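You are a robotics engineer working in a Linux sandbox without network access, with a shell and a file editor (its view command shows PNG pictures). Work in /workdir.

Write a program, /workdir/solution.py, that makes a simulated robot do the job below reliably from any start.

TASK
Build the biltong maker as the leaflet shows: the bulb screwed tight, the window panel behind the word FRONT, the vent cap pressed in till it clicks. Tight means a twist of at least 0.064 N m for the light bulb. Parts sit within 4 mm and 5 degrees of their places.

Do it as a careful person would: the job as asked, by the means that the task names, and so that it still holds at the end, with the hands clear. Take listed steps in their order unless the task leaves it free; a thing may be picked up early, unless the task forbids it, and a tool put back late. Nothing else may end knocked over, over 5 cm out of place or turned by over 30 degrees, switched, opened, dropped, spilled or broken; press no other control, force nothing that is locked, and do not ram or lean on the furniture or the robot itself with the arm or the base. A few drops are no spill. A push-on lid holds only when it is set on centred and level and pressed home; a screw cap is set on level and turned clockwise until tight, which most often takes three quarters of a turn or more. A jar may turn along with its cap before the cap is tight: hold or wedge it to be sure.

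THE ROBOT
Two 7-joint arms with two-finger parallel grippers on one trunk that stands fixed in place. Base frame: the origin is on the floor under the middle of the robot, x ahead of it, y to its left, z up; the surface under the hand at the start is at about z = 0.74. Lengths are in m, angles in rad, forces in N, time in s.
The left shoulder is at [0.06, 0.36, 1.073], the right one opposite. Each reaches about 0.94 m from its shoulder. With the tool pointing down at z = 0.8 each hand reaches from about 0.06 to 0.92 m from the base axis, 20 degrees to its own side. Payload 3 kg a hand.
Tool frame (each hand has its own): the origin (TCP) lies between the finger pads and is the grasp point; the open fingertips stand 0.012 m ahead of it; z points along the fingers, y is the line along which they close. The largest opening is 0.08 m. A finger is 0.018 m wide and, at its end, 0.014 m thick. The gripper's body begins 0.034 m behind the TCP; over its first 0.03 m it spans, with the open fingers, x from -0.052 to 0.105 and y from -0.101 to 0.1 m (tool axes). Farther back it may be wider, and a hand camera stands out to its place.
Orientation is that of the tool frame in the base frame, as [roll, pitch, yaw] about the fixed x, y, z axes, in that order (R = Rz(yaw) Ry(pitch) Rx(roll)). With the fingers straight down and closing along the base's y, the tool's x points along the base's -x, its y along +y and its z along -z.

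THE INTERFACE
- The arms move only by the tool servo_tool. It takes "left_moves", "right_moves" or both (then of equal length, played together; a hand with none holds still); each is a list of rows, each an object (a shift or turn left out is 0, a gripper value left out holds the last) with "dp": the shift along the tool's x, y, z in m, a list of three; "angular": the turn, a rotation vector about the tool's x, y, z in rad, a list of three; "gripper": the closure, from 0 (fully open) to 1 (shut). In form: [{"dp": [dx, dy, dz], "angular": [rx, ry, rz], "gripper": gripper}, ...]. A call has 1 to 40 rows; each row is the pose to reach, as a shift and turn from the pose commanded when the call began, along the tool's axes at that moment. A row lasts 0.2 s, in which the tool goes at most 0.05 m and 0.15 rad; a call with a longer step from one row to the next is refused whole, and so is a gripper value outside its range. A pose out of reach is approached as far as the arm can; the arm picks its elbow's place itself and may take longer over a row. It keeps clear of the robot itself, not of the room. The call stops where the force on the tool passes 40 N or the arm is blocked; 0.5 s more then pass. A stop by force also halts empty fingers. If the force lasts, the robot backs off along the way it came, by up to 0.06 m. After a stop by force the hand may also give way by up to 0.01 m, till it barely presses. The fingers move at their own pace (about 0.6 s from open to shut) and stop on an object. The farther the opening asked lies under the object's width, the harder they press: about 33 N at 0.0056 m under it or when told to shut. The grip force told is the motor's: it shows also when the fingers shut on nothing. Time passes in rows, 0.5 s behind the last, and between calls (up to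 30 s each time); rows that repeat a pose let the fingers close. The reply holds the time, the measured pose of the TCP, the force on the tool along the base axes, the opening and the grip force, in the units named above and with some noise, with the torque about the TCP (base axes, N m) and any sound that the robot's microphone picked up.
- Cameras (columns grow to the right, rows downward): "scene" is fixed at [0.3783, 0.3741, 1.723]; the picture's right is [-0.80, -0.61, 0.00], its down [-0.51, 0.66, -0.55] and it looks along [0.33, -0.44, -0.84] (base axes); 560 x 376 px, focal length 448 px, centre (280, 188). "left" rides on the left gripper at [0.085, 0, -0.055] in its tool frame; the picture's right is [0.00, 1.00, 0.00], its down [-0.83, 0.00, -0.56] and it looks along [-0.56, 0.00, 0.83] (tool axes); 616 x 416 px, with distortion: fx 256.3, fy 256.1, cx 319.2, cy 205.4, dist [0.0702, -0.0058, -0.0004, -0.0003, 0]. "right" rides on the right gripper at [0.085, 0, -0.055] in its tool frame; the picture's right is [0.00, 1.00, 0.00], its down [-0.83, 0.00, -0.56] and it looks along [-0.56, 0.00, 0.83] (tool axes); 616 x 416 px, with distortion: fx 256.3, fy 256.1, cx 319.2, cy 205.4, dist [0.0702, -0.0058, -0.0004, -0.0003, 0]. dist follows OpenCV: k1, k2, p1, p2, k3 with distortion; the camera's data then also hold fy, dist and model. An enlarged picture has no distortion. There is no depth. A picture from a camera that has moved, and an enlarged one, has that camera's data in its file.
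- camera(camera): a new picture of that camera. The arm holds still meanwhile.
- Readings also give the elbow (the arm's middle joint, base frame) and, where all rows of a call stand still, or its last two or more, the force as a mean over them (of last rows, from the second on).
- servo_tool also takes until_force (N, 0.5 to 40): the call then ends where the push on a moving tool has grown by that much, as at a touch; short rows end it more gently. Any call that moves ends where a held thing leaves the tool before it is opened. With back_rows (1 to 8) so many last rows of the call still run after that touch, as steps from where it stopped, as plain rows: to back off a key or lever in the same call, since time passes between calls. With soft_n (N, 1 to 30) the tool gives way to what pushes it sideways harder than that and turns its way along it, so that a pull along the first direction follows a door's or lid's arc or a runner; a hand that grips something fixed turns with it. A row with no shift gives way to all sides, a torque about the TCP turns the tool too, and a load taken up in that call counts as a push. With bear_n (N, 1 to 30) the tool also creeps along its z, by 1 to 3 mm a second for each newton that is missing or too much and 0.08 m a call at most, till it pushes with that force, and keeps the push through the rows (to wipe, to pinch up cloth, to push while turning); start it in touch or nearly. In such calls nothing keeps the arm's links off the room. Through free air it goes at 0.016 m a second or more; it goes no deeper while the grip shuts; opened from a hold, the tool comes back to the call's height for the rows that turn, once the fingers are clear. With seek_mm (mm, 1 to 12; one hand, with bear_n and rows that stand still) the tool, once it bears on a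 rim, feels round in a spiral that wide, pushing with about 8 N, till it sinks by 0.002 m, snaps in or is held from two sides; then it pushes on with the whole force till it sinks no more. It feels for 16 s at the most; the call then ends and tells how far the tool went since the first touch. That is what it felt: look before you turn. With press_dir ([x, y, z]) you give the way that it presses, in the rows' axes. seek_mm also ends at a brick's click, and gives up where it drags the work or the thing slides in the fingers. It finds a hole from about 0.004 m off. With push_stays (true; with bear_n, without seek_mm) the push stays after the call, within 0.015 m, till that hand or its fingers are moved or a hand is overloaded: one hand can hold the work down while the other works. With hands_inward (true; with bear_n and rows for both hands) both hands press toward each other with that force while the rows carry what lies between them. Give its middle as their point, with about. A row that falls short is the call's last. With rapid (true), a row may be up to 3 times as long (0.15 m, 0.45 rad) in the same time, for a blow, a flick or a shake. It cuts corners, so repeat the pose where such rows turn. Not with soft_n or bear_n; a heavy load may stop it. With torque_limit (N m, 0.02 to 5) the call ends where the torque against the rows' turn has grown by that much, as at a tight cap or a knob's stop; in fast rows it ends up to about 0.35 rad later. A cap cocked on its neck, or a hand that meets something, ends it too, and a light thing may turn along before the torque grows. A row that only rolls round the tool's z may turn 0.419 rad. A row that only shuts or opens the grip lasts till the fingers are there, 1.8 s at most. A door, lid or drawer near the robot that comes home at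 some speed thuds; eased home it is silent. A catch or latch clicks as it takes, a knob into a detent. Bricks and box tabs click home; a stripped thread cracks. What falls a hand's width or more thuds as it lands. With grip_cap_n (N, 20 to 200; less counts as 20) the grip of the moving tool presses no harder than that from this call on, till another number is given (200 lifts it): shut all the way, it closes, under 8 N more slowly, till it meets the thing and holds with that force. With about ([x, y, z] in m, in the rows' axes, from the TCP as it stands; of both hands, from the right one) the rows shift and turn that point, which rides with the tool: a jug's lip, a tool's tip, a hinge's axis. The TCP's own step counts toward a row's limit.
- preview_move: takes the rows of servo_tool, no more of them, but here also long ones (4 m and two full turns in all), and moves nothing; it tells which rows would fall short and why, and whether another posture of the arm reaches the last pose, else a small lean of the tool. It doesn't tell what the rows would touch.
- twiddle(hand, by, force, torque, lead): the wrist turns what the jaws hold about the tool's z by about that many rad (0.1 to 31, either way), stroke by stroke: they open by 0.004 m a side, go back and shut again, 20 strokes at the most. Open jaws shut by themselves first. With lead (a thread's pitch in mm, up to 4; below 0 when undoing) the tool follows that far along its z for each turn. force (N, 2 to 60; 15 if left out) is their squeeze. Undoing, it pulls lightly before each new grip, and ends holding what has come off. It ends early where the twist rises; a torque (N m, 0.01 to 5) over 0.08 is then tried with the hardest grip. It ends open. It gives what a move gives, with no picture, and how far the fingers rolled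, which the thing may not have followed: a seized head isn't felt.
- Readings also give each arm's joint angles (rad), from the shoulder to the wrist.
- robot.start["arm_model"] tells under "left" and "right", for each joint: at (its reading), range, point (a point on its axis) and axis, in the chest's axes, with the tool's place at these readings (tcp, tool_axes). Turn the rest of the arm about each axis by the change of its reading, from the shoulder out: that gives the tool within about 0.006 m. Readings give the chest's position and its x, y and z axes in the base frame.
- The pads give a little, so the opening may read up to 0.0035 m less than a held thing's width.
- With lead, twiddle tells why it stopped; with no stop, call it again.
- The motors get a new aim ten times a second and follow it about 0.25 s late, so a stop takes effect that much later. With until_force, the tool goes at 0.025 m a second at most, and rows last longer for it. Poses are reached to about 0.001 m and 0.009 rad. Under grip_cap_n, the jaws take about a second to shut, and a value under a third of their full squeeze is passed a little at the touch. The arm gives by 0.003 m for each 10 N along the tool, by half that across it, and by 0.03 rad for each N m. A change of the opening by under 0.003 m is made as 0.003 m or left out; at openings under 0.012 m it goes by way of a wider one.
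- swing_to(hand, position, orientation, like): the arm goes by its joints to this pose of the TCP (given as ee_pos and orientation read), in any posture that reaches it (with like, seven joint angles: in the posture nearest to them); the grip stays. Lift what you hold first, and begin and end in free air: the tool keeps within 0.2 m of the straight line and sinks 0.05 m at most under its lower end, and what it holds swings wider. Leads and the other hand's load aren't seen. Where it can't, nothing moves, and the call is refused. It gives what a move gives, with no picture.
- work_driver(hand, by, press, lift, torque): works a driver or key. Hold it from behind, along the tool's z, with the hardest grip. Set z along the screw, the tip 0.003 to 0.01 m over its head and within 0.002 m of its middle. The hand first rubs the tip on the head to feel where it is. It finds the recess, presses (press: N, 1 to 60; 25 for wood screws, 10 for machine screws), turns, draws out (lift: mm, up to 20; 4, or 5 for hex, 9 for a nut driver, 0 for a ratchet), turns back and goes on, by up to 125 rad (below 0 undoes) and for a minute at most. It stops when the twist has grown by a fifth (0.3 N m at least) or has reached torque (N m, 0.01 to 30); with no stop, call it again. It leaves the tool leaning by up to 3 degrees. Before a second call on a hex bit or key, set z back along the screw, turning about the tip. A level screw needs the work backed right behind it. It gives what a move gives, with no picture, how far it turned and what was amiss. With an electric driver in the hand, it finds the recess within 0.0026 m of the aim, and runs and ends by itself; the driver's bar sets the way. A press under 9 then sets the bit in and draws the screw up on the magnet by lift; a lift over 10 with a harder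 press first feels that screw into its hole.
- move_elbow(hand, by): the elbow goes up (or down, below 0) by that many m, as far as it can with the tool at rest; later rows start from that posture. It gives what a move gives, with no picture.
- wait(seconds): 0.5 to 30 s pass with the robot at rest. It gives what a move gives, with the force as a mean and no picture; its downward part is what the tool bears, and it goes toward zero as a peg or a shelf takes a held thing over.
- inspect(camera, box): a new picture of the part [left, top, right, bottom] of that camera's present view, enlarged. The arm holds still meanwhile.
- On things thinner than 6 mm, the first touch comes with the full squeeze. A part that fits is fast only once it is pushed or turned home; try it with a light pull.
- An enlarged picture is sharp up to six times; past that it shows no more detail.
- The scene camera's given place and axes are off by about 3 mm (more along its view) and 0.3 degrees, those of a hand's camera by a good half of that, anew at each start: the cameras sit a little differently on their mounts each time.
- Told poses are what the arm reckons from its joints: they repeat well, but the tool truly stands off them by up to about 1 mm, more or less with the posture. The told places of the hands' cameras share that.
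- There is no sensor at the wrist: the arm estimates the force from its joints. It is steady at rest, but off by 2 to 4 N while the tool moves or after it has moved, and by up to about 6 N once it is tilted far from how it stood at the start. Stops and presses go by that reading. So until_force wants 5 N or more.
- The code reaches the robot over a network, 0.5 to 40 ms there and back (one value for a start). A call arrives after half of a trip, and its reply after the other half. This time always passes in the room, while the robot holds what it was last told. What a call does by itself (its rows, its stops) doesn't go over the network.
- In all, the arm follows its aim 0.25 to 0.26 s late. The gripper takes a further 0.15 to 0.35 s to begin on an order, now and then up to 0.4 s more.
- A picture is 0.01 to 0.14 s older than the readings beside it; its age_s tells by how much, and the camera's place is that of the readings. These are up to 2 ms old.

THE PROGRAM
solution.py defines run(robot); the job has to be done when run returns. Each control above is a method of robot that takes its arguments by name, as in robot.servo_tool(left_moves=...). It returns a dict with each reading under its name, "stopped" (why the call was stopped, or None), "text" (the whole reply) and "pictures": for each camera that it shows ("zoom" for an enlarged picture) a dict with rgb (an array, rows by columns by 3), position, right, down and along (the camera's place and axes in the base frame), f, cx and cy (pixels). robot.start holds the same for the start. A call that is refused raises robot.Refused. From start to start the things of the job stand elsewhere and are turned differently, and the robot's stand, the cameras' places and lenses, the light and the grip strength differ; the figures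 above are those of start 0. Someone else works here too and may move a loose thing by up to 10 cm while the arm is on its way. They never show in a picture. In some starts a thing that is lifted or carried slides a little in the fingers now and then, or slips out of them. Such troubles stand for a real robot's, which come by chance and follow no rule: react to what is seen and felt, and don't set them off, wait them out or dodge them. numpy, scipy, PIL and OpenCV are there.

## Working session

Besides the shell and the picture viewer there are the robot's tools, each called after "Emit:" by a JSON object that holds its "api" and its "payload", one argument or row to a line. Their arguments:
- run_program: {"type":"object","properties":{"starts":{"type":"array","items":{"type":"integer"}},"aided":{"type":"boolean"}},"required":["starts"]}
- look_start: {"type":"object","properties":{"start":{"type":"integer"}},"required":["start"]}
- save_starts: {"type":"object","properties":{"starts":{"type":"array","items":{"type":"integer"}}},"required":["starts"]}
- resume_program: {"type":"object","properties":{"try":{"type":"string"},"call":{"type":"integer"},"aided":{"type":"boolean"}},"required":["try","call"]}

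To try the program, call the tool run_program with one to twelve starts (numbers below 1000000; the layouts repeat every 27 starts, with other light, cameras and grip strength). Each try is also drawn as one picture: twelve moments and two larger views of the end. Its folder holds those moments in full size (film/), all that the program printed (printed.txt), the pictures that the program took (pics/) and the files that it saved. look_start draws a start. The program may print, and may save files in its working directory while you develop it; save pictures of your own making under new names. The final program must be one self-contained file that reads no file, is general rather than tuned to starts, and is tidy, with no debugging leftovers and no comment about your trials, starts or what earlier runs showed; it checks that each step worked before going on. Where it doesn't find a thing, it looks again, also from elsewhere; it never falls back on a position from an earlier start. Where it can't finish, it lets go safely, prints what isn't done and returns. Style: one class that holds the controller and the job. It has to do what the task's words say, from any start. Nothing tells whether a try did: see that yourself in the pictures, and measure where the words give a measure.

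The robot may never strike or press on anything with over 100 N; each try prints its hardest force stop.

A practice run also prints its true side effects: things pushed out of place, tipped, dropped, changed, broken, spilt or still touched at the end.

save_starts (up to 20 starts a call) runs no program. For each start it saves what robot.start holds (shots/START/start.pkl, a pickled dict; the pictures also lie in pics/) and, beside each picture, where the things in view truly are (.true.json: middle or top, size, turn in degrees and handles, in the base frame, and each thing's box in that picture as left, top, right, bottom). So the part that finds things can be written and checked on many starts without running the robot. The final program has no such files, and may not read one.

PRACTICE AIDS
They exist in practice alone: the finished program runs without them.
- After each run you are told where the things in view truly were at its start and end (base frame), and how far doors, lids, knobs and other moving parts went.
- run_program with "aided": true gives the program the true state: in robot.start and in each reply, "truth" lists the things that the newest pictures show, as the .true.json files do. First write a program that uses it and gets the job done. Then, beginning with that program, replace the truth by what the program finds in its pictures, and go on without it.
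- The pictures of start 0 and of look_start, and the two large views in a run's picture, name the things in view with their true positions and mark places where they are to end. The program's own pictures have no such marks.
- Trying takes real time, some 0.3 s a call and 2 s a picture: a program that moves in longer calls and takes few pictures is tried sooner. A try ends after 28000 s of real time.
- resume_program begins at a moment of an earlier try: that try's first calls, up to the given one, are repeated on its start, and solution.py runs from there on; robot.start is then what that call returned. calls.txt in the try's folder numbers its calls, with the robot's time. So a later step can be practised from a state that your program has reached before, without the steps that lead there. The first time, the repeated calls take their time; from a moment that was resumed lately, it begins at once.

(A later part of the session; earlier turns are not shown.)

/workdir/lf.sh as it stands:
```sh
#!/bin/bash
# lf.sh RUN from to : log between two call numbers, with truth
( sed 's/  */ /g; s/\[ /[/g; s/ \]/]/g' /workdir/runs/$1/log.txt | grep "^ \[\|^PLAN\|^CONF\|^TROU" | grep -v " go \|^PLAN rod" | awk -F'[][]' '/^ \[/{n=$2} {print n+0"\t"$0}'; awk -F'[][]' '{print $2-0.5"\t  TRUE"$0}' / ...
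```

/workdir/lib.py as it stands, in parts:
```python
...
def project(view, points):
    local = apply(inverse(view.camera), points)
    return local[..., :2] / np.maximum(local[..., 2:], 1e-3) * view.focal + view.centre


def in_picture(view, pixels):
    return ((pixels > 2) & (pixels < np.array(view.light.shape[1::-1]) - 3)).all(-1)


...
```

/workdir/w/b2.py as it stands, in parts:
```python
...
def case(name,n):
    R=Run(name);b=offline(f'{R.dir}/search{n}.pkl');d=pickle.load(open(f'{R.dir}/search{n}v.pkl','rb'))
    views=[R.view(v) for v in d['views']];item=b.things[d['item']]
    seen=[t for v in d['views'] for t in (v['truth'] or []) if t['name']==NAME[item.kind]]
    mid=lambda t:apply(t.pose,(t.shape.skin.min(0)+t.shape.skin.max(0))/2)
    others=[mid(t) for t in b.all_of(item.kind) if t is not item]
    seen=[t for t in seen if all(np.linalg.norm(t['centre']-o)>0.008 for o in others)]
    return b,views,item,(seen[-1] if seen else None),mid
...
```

Emit:
{"api": "run_program", "payload": {
  "starts": [108,110,118,119,120,121,122,123,124,125,126,127],
  "aided": true
}}

```text
start 108: the program ran to its end; ended at 964 s after 396 calls; force stops 1, the hardest at 40 N; side effects: none; picture: runs/043_start108/film.png
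truly, at the start (base frame, m): back panel middle [0.799, 0.269, 0.866], turned -7.0 degrees; window panel middle [0.787, 0.166, 0.866], turned -7.0 degrees; gauze panel middle [0.794, 0.223, 0.865], turned -7.0 degrees; gauze panel middle [0.782, 0.12, 0.865], turned -7.0 degrees; drip pan middle [0.536, -0.468, 0.749], turned -83.0 degrees; hanging rod middle [0.489, -0.103, 0.76], turned -97.0 degrees; hanging rod middle [0.523, -0.107, 0.76], turned -97.0 degrees; hanging rod middle [0.558, -0.112, 0.76], turned -97.0 degrees; vented lid middle [0.708, -0.428, 0.758], turned -87.0 degrees; light bulb middle [0.594, 0.094, 0.78], turned -79.0 degrees; vent cap middle [0.551, -0.305, 0.752], turned -87.0 degrees; bulb stand middle [0.594, 0.094, 0.752], turned -79.0 degrees; rod rest middle [0.523, -0.107, 0.75], turned -97.0 degrees; grooved base middle [0.695, -0.12, 0.804], turned -90.0 degrees; panel holder middle [0.79, 0.188, 0.758], turned -97.0 degrees
truly, at the end (base frame, m): back panel middle [0.761, -0.12, 0.869], turned -90.0 degrees; window panel middle [0.626, -0.121, 0.869], turned -90.0 degrees; gauze panel middle [0.694, -0.018, 0.869], turned 180.0 degrees; gauze panel middle [0.694, -0.222, 0.869], turned 0.0 degrees; drip pan middle [0.694, -0.119, 0.867], turned 90.0 degrees; hanging rod middle [0.658, -0.119, 0.971], turned -90.0 degrees; hanging rod middle [0.694, -0.119, 0.971], turned -90.0 degrees; hanging rod middle [0.728, -0.121, 0.971], turned -90.0 degrees; vented lid middle [0.694, -0.12, 0.995], turned -90.0 degrees; light bulb middle [0.694, -0.12, 0.815], turned -75.0 degrees; vent cap middle [0.694, -0.12, 1.015], turned -87.0 degrees
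failed: [] calls 396 t 964

start 110: the program ran to its end; ended at 1002 s after 399 calls; force stops 0; side effects: none; picture: runs/043_start110/film.png
truly, at the start (base frame, m): back panel middle [0.723, 0.276, 0.866], turned -16.0 degrees; window panel middle [0.695, 0.176, 0.866], turned -16.0 degrees; gauze panel middle [0.711, 0.231, 0.865], turned -16.0 degrees; gauze panel middle [0.682, 0.131, 0.865], turned -16.0 degrees; drip pan middle [0.533, -0.436, 0.749], turned -95.0 degrees; hanging rod middle [0.506, -0.107, 0.76], turned -86.0 degrees; hanging rod middle [0.541, -0.104, 0.76], turned -86.0 degrees; hanging rod middle [0.576, -0.102, 0.76], turned -86.0 degrees; vented lid middle [0.718, -0.45, 0.758], turned -100.0 degrees; light bulb middle [0.492, 0.042, 0.78], turned -106.0 degrees; vent cap middle [0.552, -0.275, 0.752], turned -112.0 degrees; bulb stand middle [0.492, 0.042, 0.752], turned -106.0 degrees; rod rest middle [0.54, -0.104, 0.75], turned -86.0 degrees
truly, at the end (base frame, m): back panel middle [0.762, -0.12, 0.869], turned -90.0 degrees; window panel middle [0.626, -0.12, 0.869], turned -90.0 degrees; gauze panel middle [0.694, -0.017, 0.869], turned 180.0 degrees; gauze panel middle [0.694, -0.221, 0.869], turned 0.0 degrees; drip pan middle [0.695, -0.118, 0.867], turned 90.0 degrees; hanging rod middle [0.694, -0.118, 0.971], turned -90.0 degrees; hanging rod middle [0.66, -0.118, 0.971], turned -90.0 degrees; hanging rod middle [0.729, -0.12, 0.971], turned -90.0 degrees; vented lid middle [0.693, -0.119, 0.995], turned -90.0 degrees; light bulb middle [0.694, -0.119, 0.815], turned -105.0 degrees; vent cap middle [0.693, -0.119, 1.015], turned -112.0 degrees
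failed: [] calls 399 t 1002

start 118: the program ran to its end; ended at 1082 s after 463 calls; force stops 0; side effects: none; picture: runs/043_start118/film.png
truly, at the start (base frame, m): back panel middle [0.763, 0.291, 0.866], turned -6.0 degrees; window panel middle [0.752, 0.188, 0.866], turned -6.0 degrees; gauze panel middle [0.758, 0.245, 0.865], turned -6.0 degrees; gauze panel middle [0.747, 0.142, 0.865], turned -6.0 degrees; drip pan middle [0.665, -0.429, 0.749], turned -93.0 degrees; hanging rod middle [0.573, -0.264, 0.746], turned 89.0 degrees; hanging rod middle [0.631, -0.12, 0.76], turned -90.0 degrees; hanging rod middle [0.666, -0.12, 0.76], turned -90.0 degrees; vented lid middle [0.85, -0.408, 0.758], turned -87.0 degrees; light bulb middle [0.585, 0.036, 0.78], turned -101.0 degrees; vent cap middle [0.663, -0.278, 0.752], turned -86.0 degrees; panel holder middle [0.754, 0.21, 0.758], turned -96.0 degrees; bulb stand middle [0.585, 0.036, 0.752], turned -101.0 degrees; grooved base middle [0.795, -0.12, 0.804], turned -90.0 degrees; rod rest middle [0.63, -0.12, 0.75], turned -90.0 degrees
truly, at the end (base frame, m): back panel middle [0.838, -0.137, 0.869], turned -90.0 degrees; window panel middle [0.703, -0.136, 0.869], turned -90.0 degrees; gauze panel middle [0.771, -0.035, 0.87], turned 180.0 degrees; gauze panel middle [0.77, -0.239, 0.869], turned 0.0 degrees; drip pan middle [0.77, -0.135, 0.867], turned -90.0 degrees; hanging rod middle [0.771, -0.136, 0.971], turned 90.0 degrees; hanging rod middle [0.735, -0.135, 0.971], turned -90.0 degrees; hanging rod middle [0.806, -0.135, 0.971], turned -90.0 degrees; vented lid middle [0.769, -0.136, 0.995], turned -90.0 degrees; light bulb middle [0.77, -0.137, 0.815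], turned -100.0 degrees; vent cap middle [0.769, -0.136, 1.015], turned -86.0 degrees
failed: [] calls 463 t 1082

start 119: the program ran to its end; ended at 978 s after 402 calls; force stops 0; side effects: none; picture: runs/043_start119/film.png
truly, at the start (base frame, m): back panel middle [0.787, 0.444, 0.866], turned 18.0 degrees; window panel middle [0.819, 0.346, 0.866], turned 18.0 degrees; gauze panel middle [0.801, 0.4, 0.865], turned 18.0 degrees; gauze panel middle [0.833, 0.302, 0.865], turned 18.0 degrees; drip pan middle [0.635, -0.286, 0.749], turned 85.0 degrees; hanging rod middle [0.587, 0.03, 0.76], turned -78.0 degrees; hanging rod middle [0.621, 0.037, 0.76], turned -78.0 degrees; hanging rod middle [0.655, 0.044, 0.76], turned -78.0 degrees; vented lid middle [0.868, -0.25, 0.758], turned -99.0 degrees; light bulb middle [0.594, 0.25, 0.78], turned -66.0 degrees; vent cap middle [0.624, -0.13, 0.752], turned -119.0 degrees; rod rest middle [0.621, 0.037, 0.75], turned -78.0 degrees; grooved base middle [0.795, 0.03, 0.804], turned -90.0 degrees
truly, at the end (base frame, m): back panel middle [0.838, 0.061, 0.87], turned -91.0 degrees; window panel middle [0.703, 0.061, 0.869], turned -91.0 degrees; gauze panel middle [0.771, 0.163, 0.869], turned 179.0 degrees; gauze panel middle [0.769, -0.041, 0.869], turned -1.0 degrees; drip pan middle [0.769, 0.062, 0.867], turned 89.0 degrees; hanging rod middle [0.77, 0.06, 0.971], turned -91.0 degrees; hanging rod middle [0.805, 0.06, 0.971], turned 89.0 degrees; hanging rod middle [0.735, 0.06, 0.971], turned -91.0 degrees; vented lid middle [0.771, 0.061, 0.995], turned -91.0 degrees; light bulb middle [0.77, 0.061, 0.815], turned -67.0 degrees; vent cap middle [0.771, 0.061, 1.015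], turned -121.0 degrees
failed: [] calls 402 t 978

start 120: the program ran to its end; ended at 926 s after 379 calls; force stops 0; side effects: none; picture: runs/043_start120/film.png
truly, at the start (base frame, m): back panel middle [0.767, 0.386, 0.866], turned 23.0 degrees; window panel middle [0.808, 0.29, 0.866], turned 23.0 degrees; gauze panel middle [0.785, 0.343, 0.865], turned 23.0 degrees; gauze panel middle [0.826, 0.248, 0.865], turned 23.0 degrees; drip pan middle [0.595, -0.326, 0.749], turned -92.0 degrees; hanging rod middle [0.51, -0.065, 0.746], turned 95.0 degrees; hanging rod middle [0.581, -0.02, 0.76], turned -90.0 degrees; hanging rod middle [0.616, -0.02, 0.76], turned -90.0 degrees; vented lid middle [0.767, -0.326, 0.758], turned -98.0 degrees; light bulb middle [0.548, 0.179, 0.78], turned -113.0 degrees; vent cap middle [0.576, -0.168, 0.752], turned -78.0 degrees; bulb stand middle [0.548, 0.179, 0.752], turned -113.0 degrees; panel holder middle [0.799, 0.311, 0.758], turned -67.0 degrees; grooved base middle [0.745, -0.02, 0.804], turned -90.0 degrees; rod rest middle [0.58, -0.02, 0.75], turned -90.0 degrees
truly, at the end (base frame, m): back panel middle [0.811, -0.019, 0.869], turned -90.0 degrees; window panel middle [0.677, -0.02, 0.869], turned -90.0 degrees; gauze panel middle [0.744, 0.082, 0.869], turned 180.0 degrees; gauze panel middle [0.744, -0.122, 0.87], turned 0.0 degrees; drip pan middle [0.744, -0.018, 0.867], turned -90.0 degrees; hanging rod middle [0.744, -0.019, 0.971], turned -90.0 degrees; hanging rod middle [0.779, -0.019, 0.971], turned -90.0 degrees; vented lid middle [0.744, -0.02, 0.995], turned -90.0 degrees; light bulb middle [0.744, -0.02, 0.815], turned -113.0 degrees; vent cap middle [0.744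, -0.02, 1.015], turned -78.0 degrees
failed: [] calls 379 t 926

start 121: the program ran to its end; ended at 934 s after 382 calls; force stops 0; side effects: none; picture: runs/043_start121/film.png
truly, at the start (base frame, m): back panel middle [0.831, 0.286, 0.866], turned -12.0 degrees; window panel middle [0.81, 0.185, 0.866], turned -12.0 degrees; gauze panel middle [0.822, 0.241, 0.865], turned -12.0 degrees; gauze panel middle [0.801, 0.139, 0.865], turned -12.0 degrees; drip pan middle [0.58, -0.377, 0.749], turned -95.0 degrees; hanging rod middle [0.549, -0.052, 0.76], turned -99.0 degrees; hanging rod middle [0.584, -0.057, 0.76], turned -99.0 degrees; hanging rod middle [0.619, -0.063, 0.76], turned -99.0 degrees; vented lid middle [0.8, -0.386, 0.758], turned -117.0 degrees; light bulb middle [0.551, 0.147, 0.78], turned -99.0 degrees; vent cap middle [0.584, -0.223, 0.752], turned -106.0 degrees; bulb stand middle [0.551, 0.147, 0.752], turned -99.0 degrees; rod rest middle [0.583, -0.057, 0.75], turned -99.0 degrees; panel holder middle [0.815, 0.207, 0.758], turned -102.0 degrees
truly, at the end (base frame, m): back panel middle [0.812, -0.069, 0.869], turned -90.0 degrees; window panel middle [0.677, -0.069, 0.869], turned -90.0 degrees; gauze panel middle [0.744, 0.033, 0.87], turned -180.0 degrees; gauze panel middle [0.745, -0.171, 0.869], turned 0.0 degrees; drip pan middle [0.745, -0.068, 0.867], turned -90.0 degrees; hanging rod middle [0.709, -0.067, 0.971], turned -90.0 degrees; hanging rod middle [0.744, -0.067, 0.971], turned -90.0 degrees; hanging rod middle [0.779, -0.07, 0.971], turned -90.0 degrees; vented lid middle [0.743, -0.069, 0.995], turned -90.0 degrees; light bulb middle [0.745, -0.07, 0.815], turned -98.0 degrees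; vent cap middle [0.743, -0.069, 1.015], turned -105.0 degrees
failed: [] calls 382 t 934

start 122: the program ran to its end; ended at 900 s after 378 calls; force stops 0; side effects: none; picture: runs/043_start122/film.png
truly, at the start (base frame, m): back panel middle [0.801, 0.382, 0.866], turned -23.0 degrees; window panel middle [0.761, 0.286, 0.866], turned -23.0 degrees; gauze panel middle [0.783, 0.339, 0.865], turned -23.0 degrees; gauze panel middle [0.743, 0.243, 0.865], turned -23.0 degrees; drip pan middle [0.563, -0.334, 0.749], turned -86.0 degrees; hanging rod middle [0.496, -0.02, 0.76], turned -90.0 degrees; hanging rod middle [0.531, -0.02, 0.76], turned -90.0 degrees; hanging rod middle [0.586, 0.012, 0.746], turned -89.0 degrees; vented lid middle [0.731, -0.352, 0.758], turned 90.0 degrees; light bulb middle [0.534, 0.179, 0.78], turned -64.0 degrees; vent cap middle [0.525, -0.175, 0.752], turned -103.0 degrees; rod rest middle [0.53, -0.02, 0.75], turned -90.0 degrees; bulb stand middle [0.534, 0.179, 0.752], turned -64.0 degrees; panel holder middle [0.77, 0.306, 0.758], turned -113.0 degrees; grooved base middle [0.695, -0.02, 0.804], turned -90.0 degrees
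truly, at the end (base frame, m): back panel middle [0.781, -0.025, 0.869], turned -91.0 degrees; window panel middle [0.646, -0.022, 0.869], turned -91.0 degrees; gauze panel middle [0.716, 0.08, 0.869], turned 179.0 degrees; gauze panel middle [0.712, -0.125, 0.87], turned -1.0 degrees; drip pan middle [0.713, -0.021, 0.867], turned -91.0 degrees; hanging rod middle [0.749, -0.025, 0.971], turned -91.0 degrees; vented lid middle [0.714, -0.023, 0.995], turned 89.0 degrees; light bulb middle [0.713, -0.022, 0.815], turned -78.0 degrees; vent cap middle [0.714, -0.023, 1.015], turned -104.0 degrees
failed: [] calls 378 t 900

start 123: the program ran to its end; ended at 1043 s after 439 calls; force stops 0; side effects: none; picture: runs/043_start123/film.png
truly, at the start (base frame, m): back panel middle [0.785, 0.249, 0.866], turned 25.0 degrees; window panel middle [0.829, 0.155, 0.866], turned 25.0 degrees; gauze panel middle [0.805, 0.208, 0.865], turned 25.0 degrees; gauze panel middle [0.849, 0.114, 0.865], turned 25.0 degrees; drip pan middle [0.643, -0.44, 0.749], turned -84.0 degrees; hanging rod middle [0.594, -0.116, 0.76], turned -89.0 degrees; hanging rod middle [0.629, -0.116, 0.76], turned -89.0 degrees; hanging rod middle [0.664, -0.115, 0.76], turned -89.0 degrees; vented lid middle [0.814, -0.42, 0.758], turned -90.0 degrees; light bulb middle [0.617, 0.059, 0.78], turned -85.0 degrees; vent cap middle [0.62, -0.273, 0.752], turned 180.0 degrees; bulb stand middle [0.617, 0.059, 0.752], turned -85.0 degrees; panel holder middle [0.82, 0.176, 0.758], turned -65.0 degrees; rod rest middle [0.628, -0.116, 0.75], turned -89.0 degrees
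truly, at the end (base frame, m): back panel middle [0.841, -0.154, 0.869], turned 90.0 degrees; window panel middle [0.706, -0.153, 0.869], turned -90.0 degrees; gauze panel middle [0.773, -0.052, 0.869], turned -180.0 degrees; gauze panel middle [0.774, -0.256, 0.87], turned 0.0 degrees; drip pan middle [0.773, -0.152, 0.867], turned -90.0 degrees; hanging rod middle [0.773, -0.153, 0.971], turned -90.0 degrees; hanging rod middle [0.738, -0.154, 0.971], turned -90.0 degrees; hanging rod middle [0.807, -0.152, 0.971], turned -90.0 degrees; vented lid middle [0.773, -0.153, 0.995], turned -90.0 degrees; light bulb middle [0.773, -0.154, 0.815], turned -83.0 degrees; vent cap middle [0.773, -0.153, 1.015], turned -180.0 degrees
failed: [] calls 439 t 1043

start 124: the program ran to its end; ended at 1025 s after 427 calls; force stops 0; side effects: none; picture: runs/043_start124/film.png
truly, at the start (base frame, m): back panel middle [0.774, 0.39, 0.866], turned -16.0 degrees; window panel middle [0.744, 0.29, 0.866], turned -16.0 degrees; gauze panel middle [0.761, 0.345, 0.865], turned -16.0 degrees; gauze panel middle [0.731, 0.246, 0.865], turned -16.0 degrees; drip pan middle [0.593, -0.365, 0.749], turned -79.0 degrees; hanging rod middle [0.535, -0.015, 0.76], turned -91.0 degrees; hanging rod middle [0.57, -0.016, 0.76], turned -91.0 degrees; hanging rod middle [0.605, -0.016, 0.76], turned -91.0 degrees; vented lid middle [0.798, -0.3, 0.758], turned -102.0 degrees; light bulb middle [0.541, 0.139, 0.78], turned -99.0 degrees; vent cap middle [0.599, -0.161, 0.752], turned -88.0 degrees; bulb stand middle [0.541, 0.139, 0.752], turned -99.0 degrees; panel holder middle [0.751, 0.312, 0.758], turned -106.0 degrees; rod rest middle [0.57, -0.016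, 0.75], turned -91.0 degrees; grooved base middle [0.745, -0.02, 0.804], turned -90.0 degrees
truly, at the end (base frame, m): back panel middle [0.812, -0.02, 0.869], turned -90.0 degrees; window panel middle [0.677, -0.021, 0.869], turned -90.0 degrees; gauze panel middle [0.745, 0.083, 0.87], turned -180.0 degrees; gauze panel middle [0.745, -0.122, 0.869], turned 0.0 degrees; drip pan middle [0.745, -0.018, 0.867], turned -90.0 degrees; hanging rod middle [0.71, -0.018, 0.971], turned -90.0 degrees; hanging rod middle [0.745, -0.02, 0.971], turned -90.0 degrees; hanging rod middle [0.78, -0.019, 0.971], turned -90.0 degrees; vented lid middle [0.744, -0.019, 0.995], turned -90.0 degrees; light bulb middle [0.745, -0.02, 0.815], turned -96.0 degrees; vent cap middle [0.572, -0.047, 0.756], turned 28.0 degrees
TROUBLE [356] the cap slipped out of the fingers
TROUBLE [374] the cap is nowhere to be seen
TROUBLE [391] the cap is nowhere to be seen
TROUBLE [408] the cap is nowhere to be seen
TROUBLE [425] the cap is nowhere to be seen
FAILED cap
failed: ['cap'] calls 427 t 1026

start 125: the program ran to its end; ended at 937 s after 365 calls; force stops 0; side effects: none; picture: runs/043_start125/film.png
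truly, at the start (base frame, m): back panel middle [0.728, 0.393, 0.866], turned -17.0 degrees; window panel middle [0.698, 0.293, 0.866], turned -17.0 degrees; gauze panel middle [0.715, 0.349, 0.865], turned -17.0 degrees; gauze panel middle [0.685, 0.249, 0.865], turned -17.0 degrees; drip pan middle [0.544, -0.308, 0.749], turned 90.0 degrees; hanging rod middle [0.493, 0.028, 0.76], turned -80.0 degrees; hanging rod middle [0.527, 0.034, 0.76], turned -80.0 degrees; hanging rod middle [0.562, 0.04, 0.76], turned -80.0 degrees; vented lid middle [0.728, -0.299, 0.758], turned -99.0 degrees; light bulb middle [0.503, 0.203, 0.78], turned -82.0 degrees; vent cap middle [0.553, -0.135, 0.752], turned -67.0 degrees; panel holder middle [0.705, 0.315, 0.758], turned -107.0 degrees; bulb stand middle [0.503, 0.203, 0.752], turned -82.0 degrees
truly, at the end (base frame, m): back panel middle [0.761, 0.03, 0.869], turned -91.0 degrees; window panel middle [0.626, 0.031, 0.869], turned -91.0 degrees; gauze panel middle [0.695, 0.133, 0.87], turned 179.0 degrees; gauze panel middle [0.691, -0.071, 0.869], turned -1.0 degrees; drip pan middle [0.693, 0.032, 0.867], turned 89.0 degrees; hanging rod middle [0.658, 0.032, 0.971], turned -91.0 degrees; hanging rod middle [0.693, 0.03, 0.971], turned 89.0 degrees; hanging rod middle [0.728, 0.029, 0.971], turned 89.0 degrees; vented lid middle [0.693, 0.031, 0.995], turned -91.0 degrees; light bulb middle [0.693, 0.031, 0.815], turned -83.0 degrees; vent cap middle [0.693, 0.031, 1.015], turned 172.0 degrees
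failed: [] calls 365 t 936

start 126: the program ran to its end; ended at 954 s after 387 calls; force stops 0; side effects: none; picture: runs/043_start126/film.png
truly, at the start (base frame, m): back panel middle [0.684, 0.344, 0.866], turned 11.0 degrees; window panel middle [0.703, 0.242, 0.866], turned 11.0 degrees; gauze panel middle [0.692, 0.299, 0.865], turned 11.0 degrees; gauze panel middle [0.712, 0.196, 0.865], turned 11.0 degrees; drip pan middle [0.589, -0.408, 0.749], turned -84.0 degrees; hanging rod middle [0.54, -0.059, 0.76], turned -87.0 degrees; hanging rod middle [0.575, -0.057, 0.76], turned -87.0 degrees; hanging rod middle [0.61, -0.055, 0.76], turned -87.0 degrees; vented lid middle [0.801, -0.367, 0.758], turned -114.0 degrees; light bulb middle [0.536, 0.097, 0.78], turned -83.0 degrees; vent cap middle [0.583, -0.235, 0.752], turned -57.0 degrees; bulb stand middle [0.536, 0.097, 0.752], turned -83.0 degrees; panel holder middle [0.699, 0.264, 0.758], turned -79.0 degrees; rod rest middle [0.575, -0.057, 0.75], turned -87.0 degrees; grooved base middle [0.745, -0.07, 0.804], turned -90.0 degrees
truly, at the end (base frame, m): back panel middle [0.811, -0.07, 0.869], turned -90.0 degrees; window panel middle [0.677, -0.07, 0.869], turned -90.0 degrees; gauze panel middle [0.744, 0.033, 0.87], turned 180.0 degrees; gauze panel middle [0.744, -0.172, 0.869], turned 0.0 degrees; drip pan middle [0.744, -0.068, 0.867], turned -90.0 degrees; hanging rod middle [0.708, -0.07, 0.971], turned -90.0 degrees; hanging rod middle [0.743, -0.071, 0.971], turned -90.0 degrees; hanging rod middle [0.778, -0.07, 0.971], turned -90.0 degrees; vented lid middle [0.744, -0.069, 0.995], turned -90.0 degrees; light bulb middle [0.744, -0.07, 0.815],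 turned -82.0 degrees; vent cap middle [0.744, -0.069, 1.015], turned -177.0 degrees
failed: [] calls 387 t 954

start 127: the program ran to its end; ended at 931 s after 392 calls; force stops 0; side effects: none; picture: runs/043_start127/film.png
truly, at the start (base frame, m): back panel middle [0.662, 0.39, 0.866], turned -10.0 degrees; window panel middle [0.644, 0.288, 0.866], turned -10.0 degrees; gauze panel middle [0.654, 0.345, 0.865], turned -10.0 degrees; gauze panel middle [0.636, 0.242, 0.865], turned -10.0 degrees; drip pan middle [0.521, -0.327, 0.749], turned -95.0 degrees; hanging rod middle [0.483, -0.015, 0.76], turned -92.0 degrees; hanging rod middle [0.518, -0.016, 0.76], turned -92.0 degrees; hanging rod middle [0.553, -0.016, 0.76], turned -92.0 degrees; vented lid middle [0.742, -0.352, 0.758], turned -91.0 degrees; light bulb middle [0.534, 0.145, 0.78], turned -76.0 degrees; vent cap middle [0.499, -0.173, 0.752], turned -80.0 degrees; bulb stand middle [0.534, 0.145, 0.752], turned -76.0 degrees; panel holder middle [0.648, 0.31, 0.758], turned -100.0 degrees; rod rest middle [0.517, -0.016, 0.75], turned -92.0 degrees; grooved base middle [0.695, -0.02, 0.804], turned -90.0 degrees
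truly, at the end (base frame, m): back panel middle [0.761, -0.022, 0.869], turned -91.0 degrees; window panel middle [0.627, -0.019, 0.869], turned -91.0 degrees; gauze panel middle [0.696, 0.081, 0.869], turned 179.0 degrees; gauze panel middle [0.692, -0.123, 0.869], turned -1.0 degrees; drip pan middle [0.693, -0.019, 0.867], turned -91.0 degrees; hanging rod middle [0.659, -0.02, 0.971], turned -91.0 degrees; hanging rod middle [0.695, -0.02, 0.971], turned -91.0 degrees; hanging rod middle [0.729, -0.021, 0.971], turned -91.0 degrees; vented lid middle [0.695, -0.02, 0.995], turned -91.0 degrees; light bulb middle [0.694, -0.021, 0.815], turned -78.0 degrees; vent cap middle [0.695, -0.02, 1.015], turned -82.0 degrees
TROUBLE [238] the fingers didn't get round the rod
failed: [] calls 392 t 931
```

```bash
cd /workdir; grep -n "passed its limit" -B4 -A3 runs/043_start108/log.txt | sed 's/  */ /g' | cut -c1-190; echo; W=150 ./lf.sh 043_start127 228 240; echo; W=150 ./lf.sh 042_start107 264 275; echo; W=150 ./lf.sh 043_start124 348 376; grep -n "cap\|rest" runs/043_start124/truth.txt
```

```text
76-PLAN pan cost 0.00 right [50, 0, 18, -90, 0, 0] spin 180 cpu 0.1
77- [78] t=258 go right [ 0.58 -0.46 0.83 -83.39 -0. -0. ] elbow y -0.36 sw -6 cpu 0.1
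78- [79] fit10 pan [ 0.5367 -0.4656 0.74 ] ypr [6.57 0. 0. ] q 0.63 moved [1.5 0.8 0. ]mm [ 0. 0. -0.05]deg
79- [83] fit11 pan [ 0.537 -0.4656 0.74 ] ypr [6.72 0. 0. ] q 0.62 moved [ 0.4 -0. 0. ]mm [-0. 0. 0.15]deg
80: [84] servo_tool right: STOP=stopped in row 1 (right hand): the force on the tool passed its limit at 40 F=[1.9, 0.3, -0.9] w=0.0027 []
81- [84] GRIP pan w 0.0027 f 21.4
82- [88] t=280 go right [ 0.64 -0.12 0.91 89.77 -0. 0.01] elbow y -0.31 sw 7 cpu 0.2
83- [90] t=284 go left [ 0.48 0.03 1.01 -70. 0. 41. ] elbow y 0.32 sw 1 cpu 0.0

  TRUE[229] gauze panel [0.695, 0.08, 0.869] yaw 179.0 tilt 1
 [230] fit36 gauze [0.6955 0.0862 0.7521] ypr [179.06 -0.11 -0.42] q 0.66
 [230] fit36 base [0.6944 -0.0206 0.7399] ypr [-1.04 -0.01 -0.] q 0.52
 [230] fit36 window [0.6266 -0.0191 0.7519] ypr [-90.99 -0. -0.08] q 0.50
 [230] fit36 back [0.7621 -0.0215 0.7516] ypr [-91.06 -0. 0.] q 0.52
CONFIRM gauze True [0.8 1. 0.2]mm [-0.42 -0.12 0.1]deg q 0.66
 [232] fit37 rod [0.5812 -0.5214 0.746] ypr [89.9 -0. -0.] q 0.38
  TRUE[236] hanging rod [0.554, -0.564, 0.746] yaw -171.0 tilt 6
 [236] fit38 rod [0.5812 -0.5225 0.746] ypr [89.93 -0. -0.] q 0.00
TROUBLE [238] the fingers didn't get round the rod

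 [268] fit40 rod [0.6212 -0.621 0.746] ypr [89.96 -0. -0.] q 0.58
 [271] servo_tool right: STOP=row 9 (right hand):  F=[1.2, -1.4, 2.3] w=0.0178 []
TROUBLE [273] the fingers didn't get round the rod
  TRUE[275] hanging rod [0.689, -0.596, 0.746] yaw 180.0 tilt 81

 [349] fit52 cap [0.598 -0.1612 0.74] ypr [0. -0. 0.] q 0.48
 [353] fit53 cap [0.5984 -0.1613 0.74] ypr [-0. -0. 0.] q 0.52
 [354] GRIP cap w 0.0505 f 30.7
 [356] servo_tool LOST row 17 (left hand): the held thing left the tool; the commanded pose is now the measured one 1 ['heard: thud']
TROUBLE [356] the cap slipped out of the fingers
  TRUE[359] vent cap [0.572, -0.047, 0.756] yaw 28.0 tilt 180
 [369] SEARCH 1 cap
 [369] follow_up False cap [0.5394 -0.0196 1.0709] ypr [0.4 0.22 0.09] q 0.52
 [374] SEARCH 2 cap
 [374] follow_up False cap [0.5394 -0.0196 1.0709] ypr [0.4 0.22 0.09] q 0.52
TROUBLE [374] the cap is nowhere to be seen
11:[4] vent cap [0.599, -0.161, 0.752] yaw -88.0 tilt 0
13:[10] rod rest [0.57, -0.016, 0.75] yaw -91.0 tilt 0
48:[359] vent cap [0.572, -0.047, 0.756] yaw 28.0 tilt 180
```

```bash
cd /workdir/w; export OMP_NUM_THREADS=1; cat > d5.py <<'E'
from b2 import *
ims=[]
for name,n,c in (('043_start124',1,(0.572,-0.047,0.756)),('037_start93',3,(0.719,0.144,0.757))):
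    b,views,item,true,mid=case(name,n);row=[]
    for v in views:
        p=project(v,np.array(c));
        if not in_picture(v,p): continue
        r=int(0.07*v.focal/np.linalg.norm(v.camera[:3,3]-c));im=cv2.getRectSubPix(np.clip(v.light-8,0,255).astype('u1'),(2*r,2*r),tuple(map(float,p)));row.append(cv2.resize(im,(220,220),interpolation=cv2.INTER_CUBIC))
    row=(row+[np.zeros((220,220,3),'u1')]*5)[:5];ims.append(np.hstack(row))
cv2.imwrite('toppled.png',np.vstack(ims)[...,::-1])
E
python3 d5.py; grep -h "bulb" ../runs/037_start93/printed.txt ../runs/032*/printed.txt | head; grep -h bulb ../runs/037_start93/truth.txt
```

```text
TROUBLE [74] the bulb has slid in the fingers
TROUBLE [89] the bulb is not where it was seen
TROUBLE [104] the bulb is nowhere to be seen
TROUBLE [119] the bulb is nowhere to be seen
TROUBLE [134] the bulb is nowhere to be seen
FAILED bulb
failed: ['bulb'] calls 136 t 316
not seated: ['lid', 'gauze', 'window', 'gauze', 'back', 'pan', 'rod', 'rod', 'rod', 'cap', 'bulb'] calls 113 t 249
not seated: ['lid', 'gauze', 'window', 'gauze', 'back', 'pan', 'rod', 'rod', 'rod', 'cap', 'bulb'] calls 87 t 200
TROUBLE [111] the bulb doesn't go into its seat
[4] light bulb [0.548, 0.18, 0.78] yaw -113.0 tilt 0
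[10] bulb stand [0.548, 0.18, 0.752] yaw -113.0 tilt 0
[54] light bulb [0.748, -0.018, 0.845] yaw -117.0 tilt 7
[64] light bulb [0.743, -0.017, 0.849] yaw -118.0 tilt 13
[76] light bulb [0.719, 0.144, 0.757] yaw -130.0 tilt 70
```

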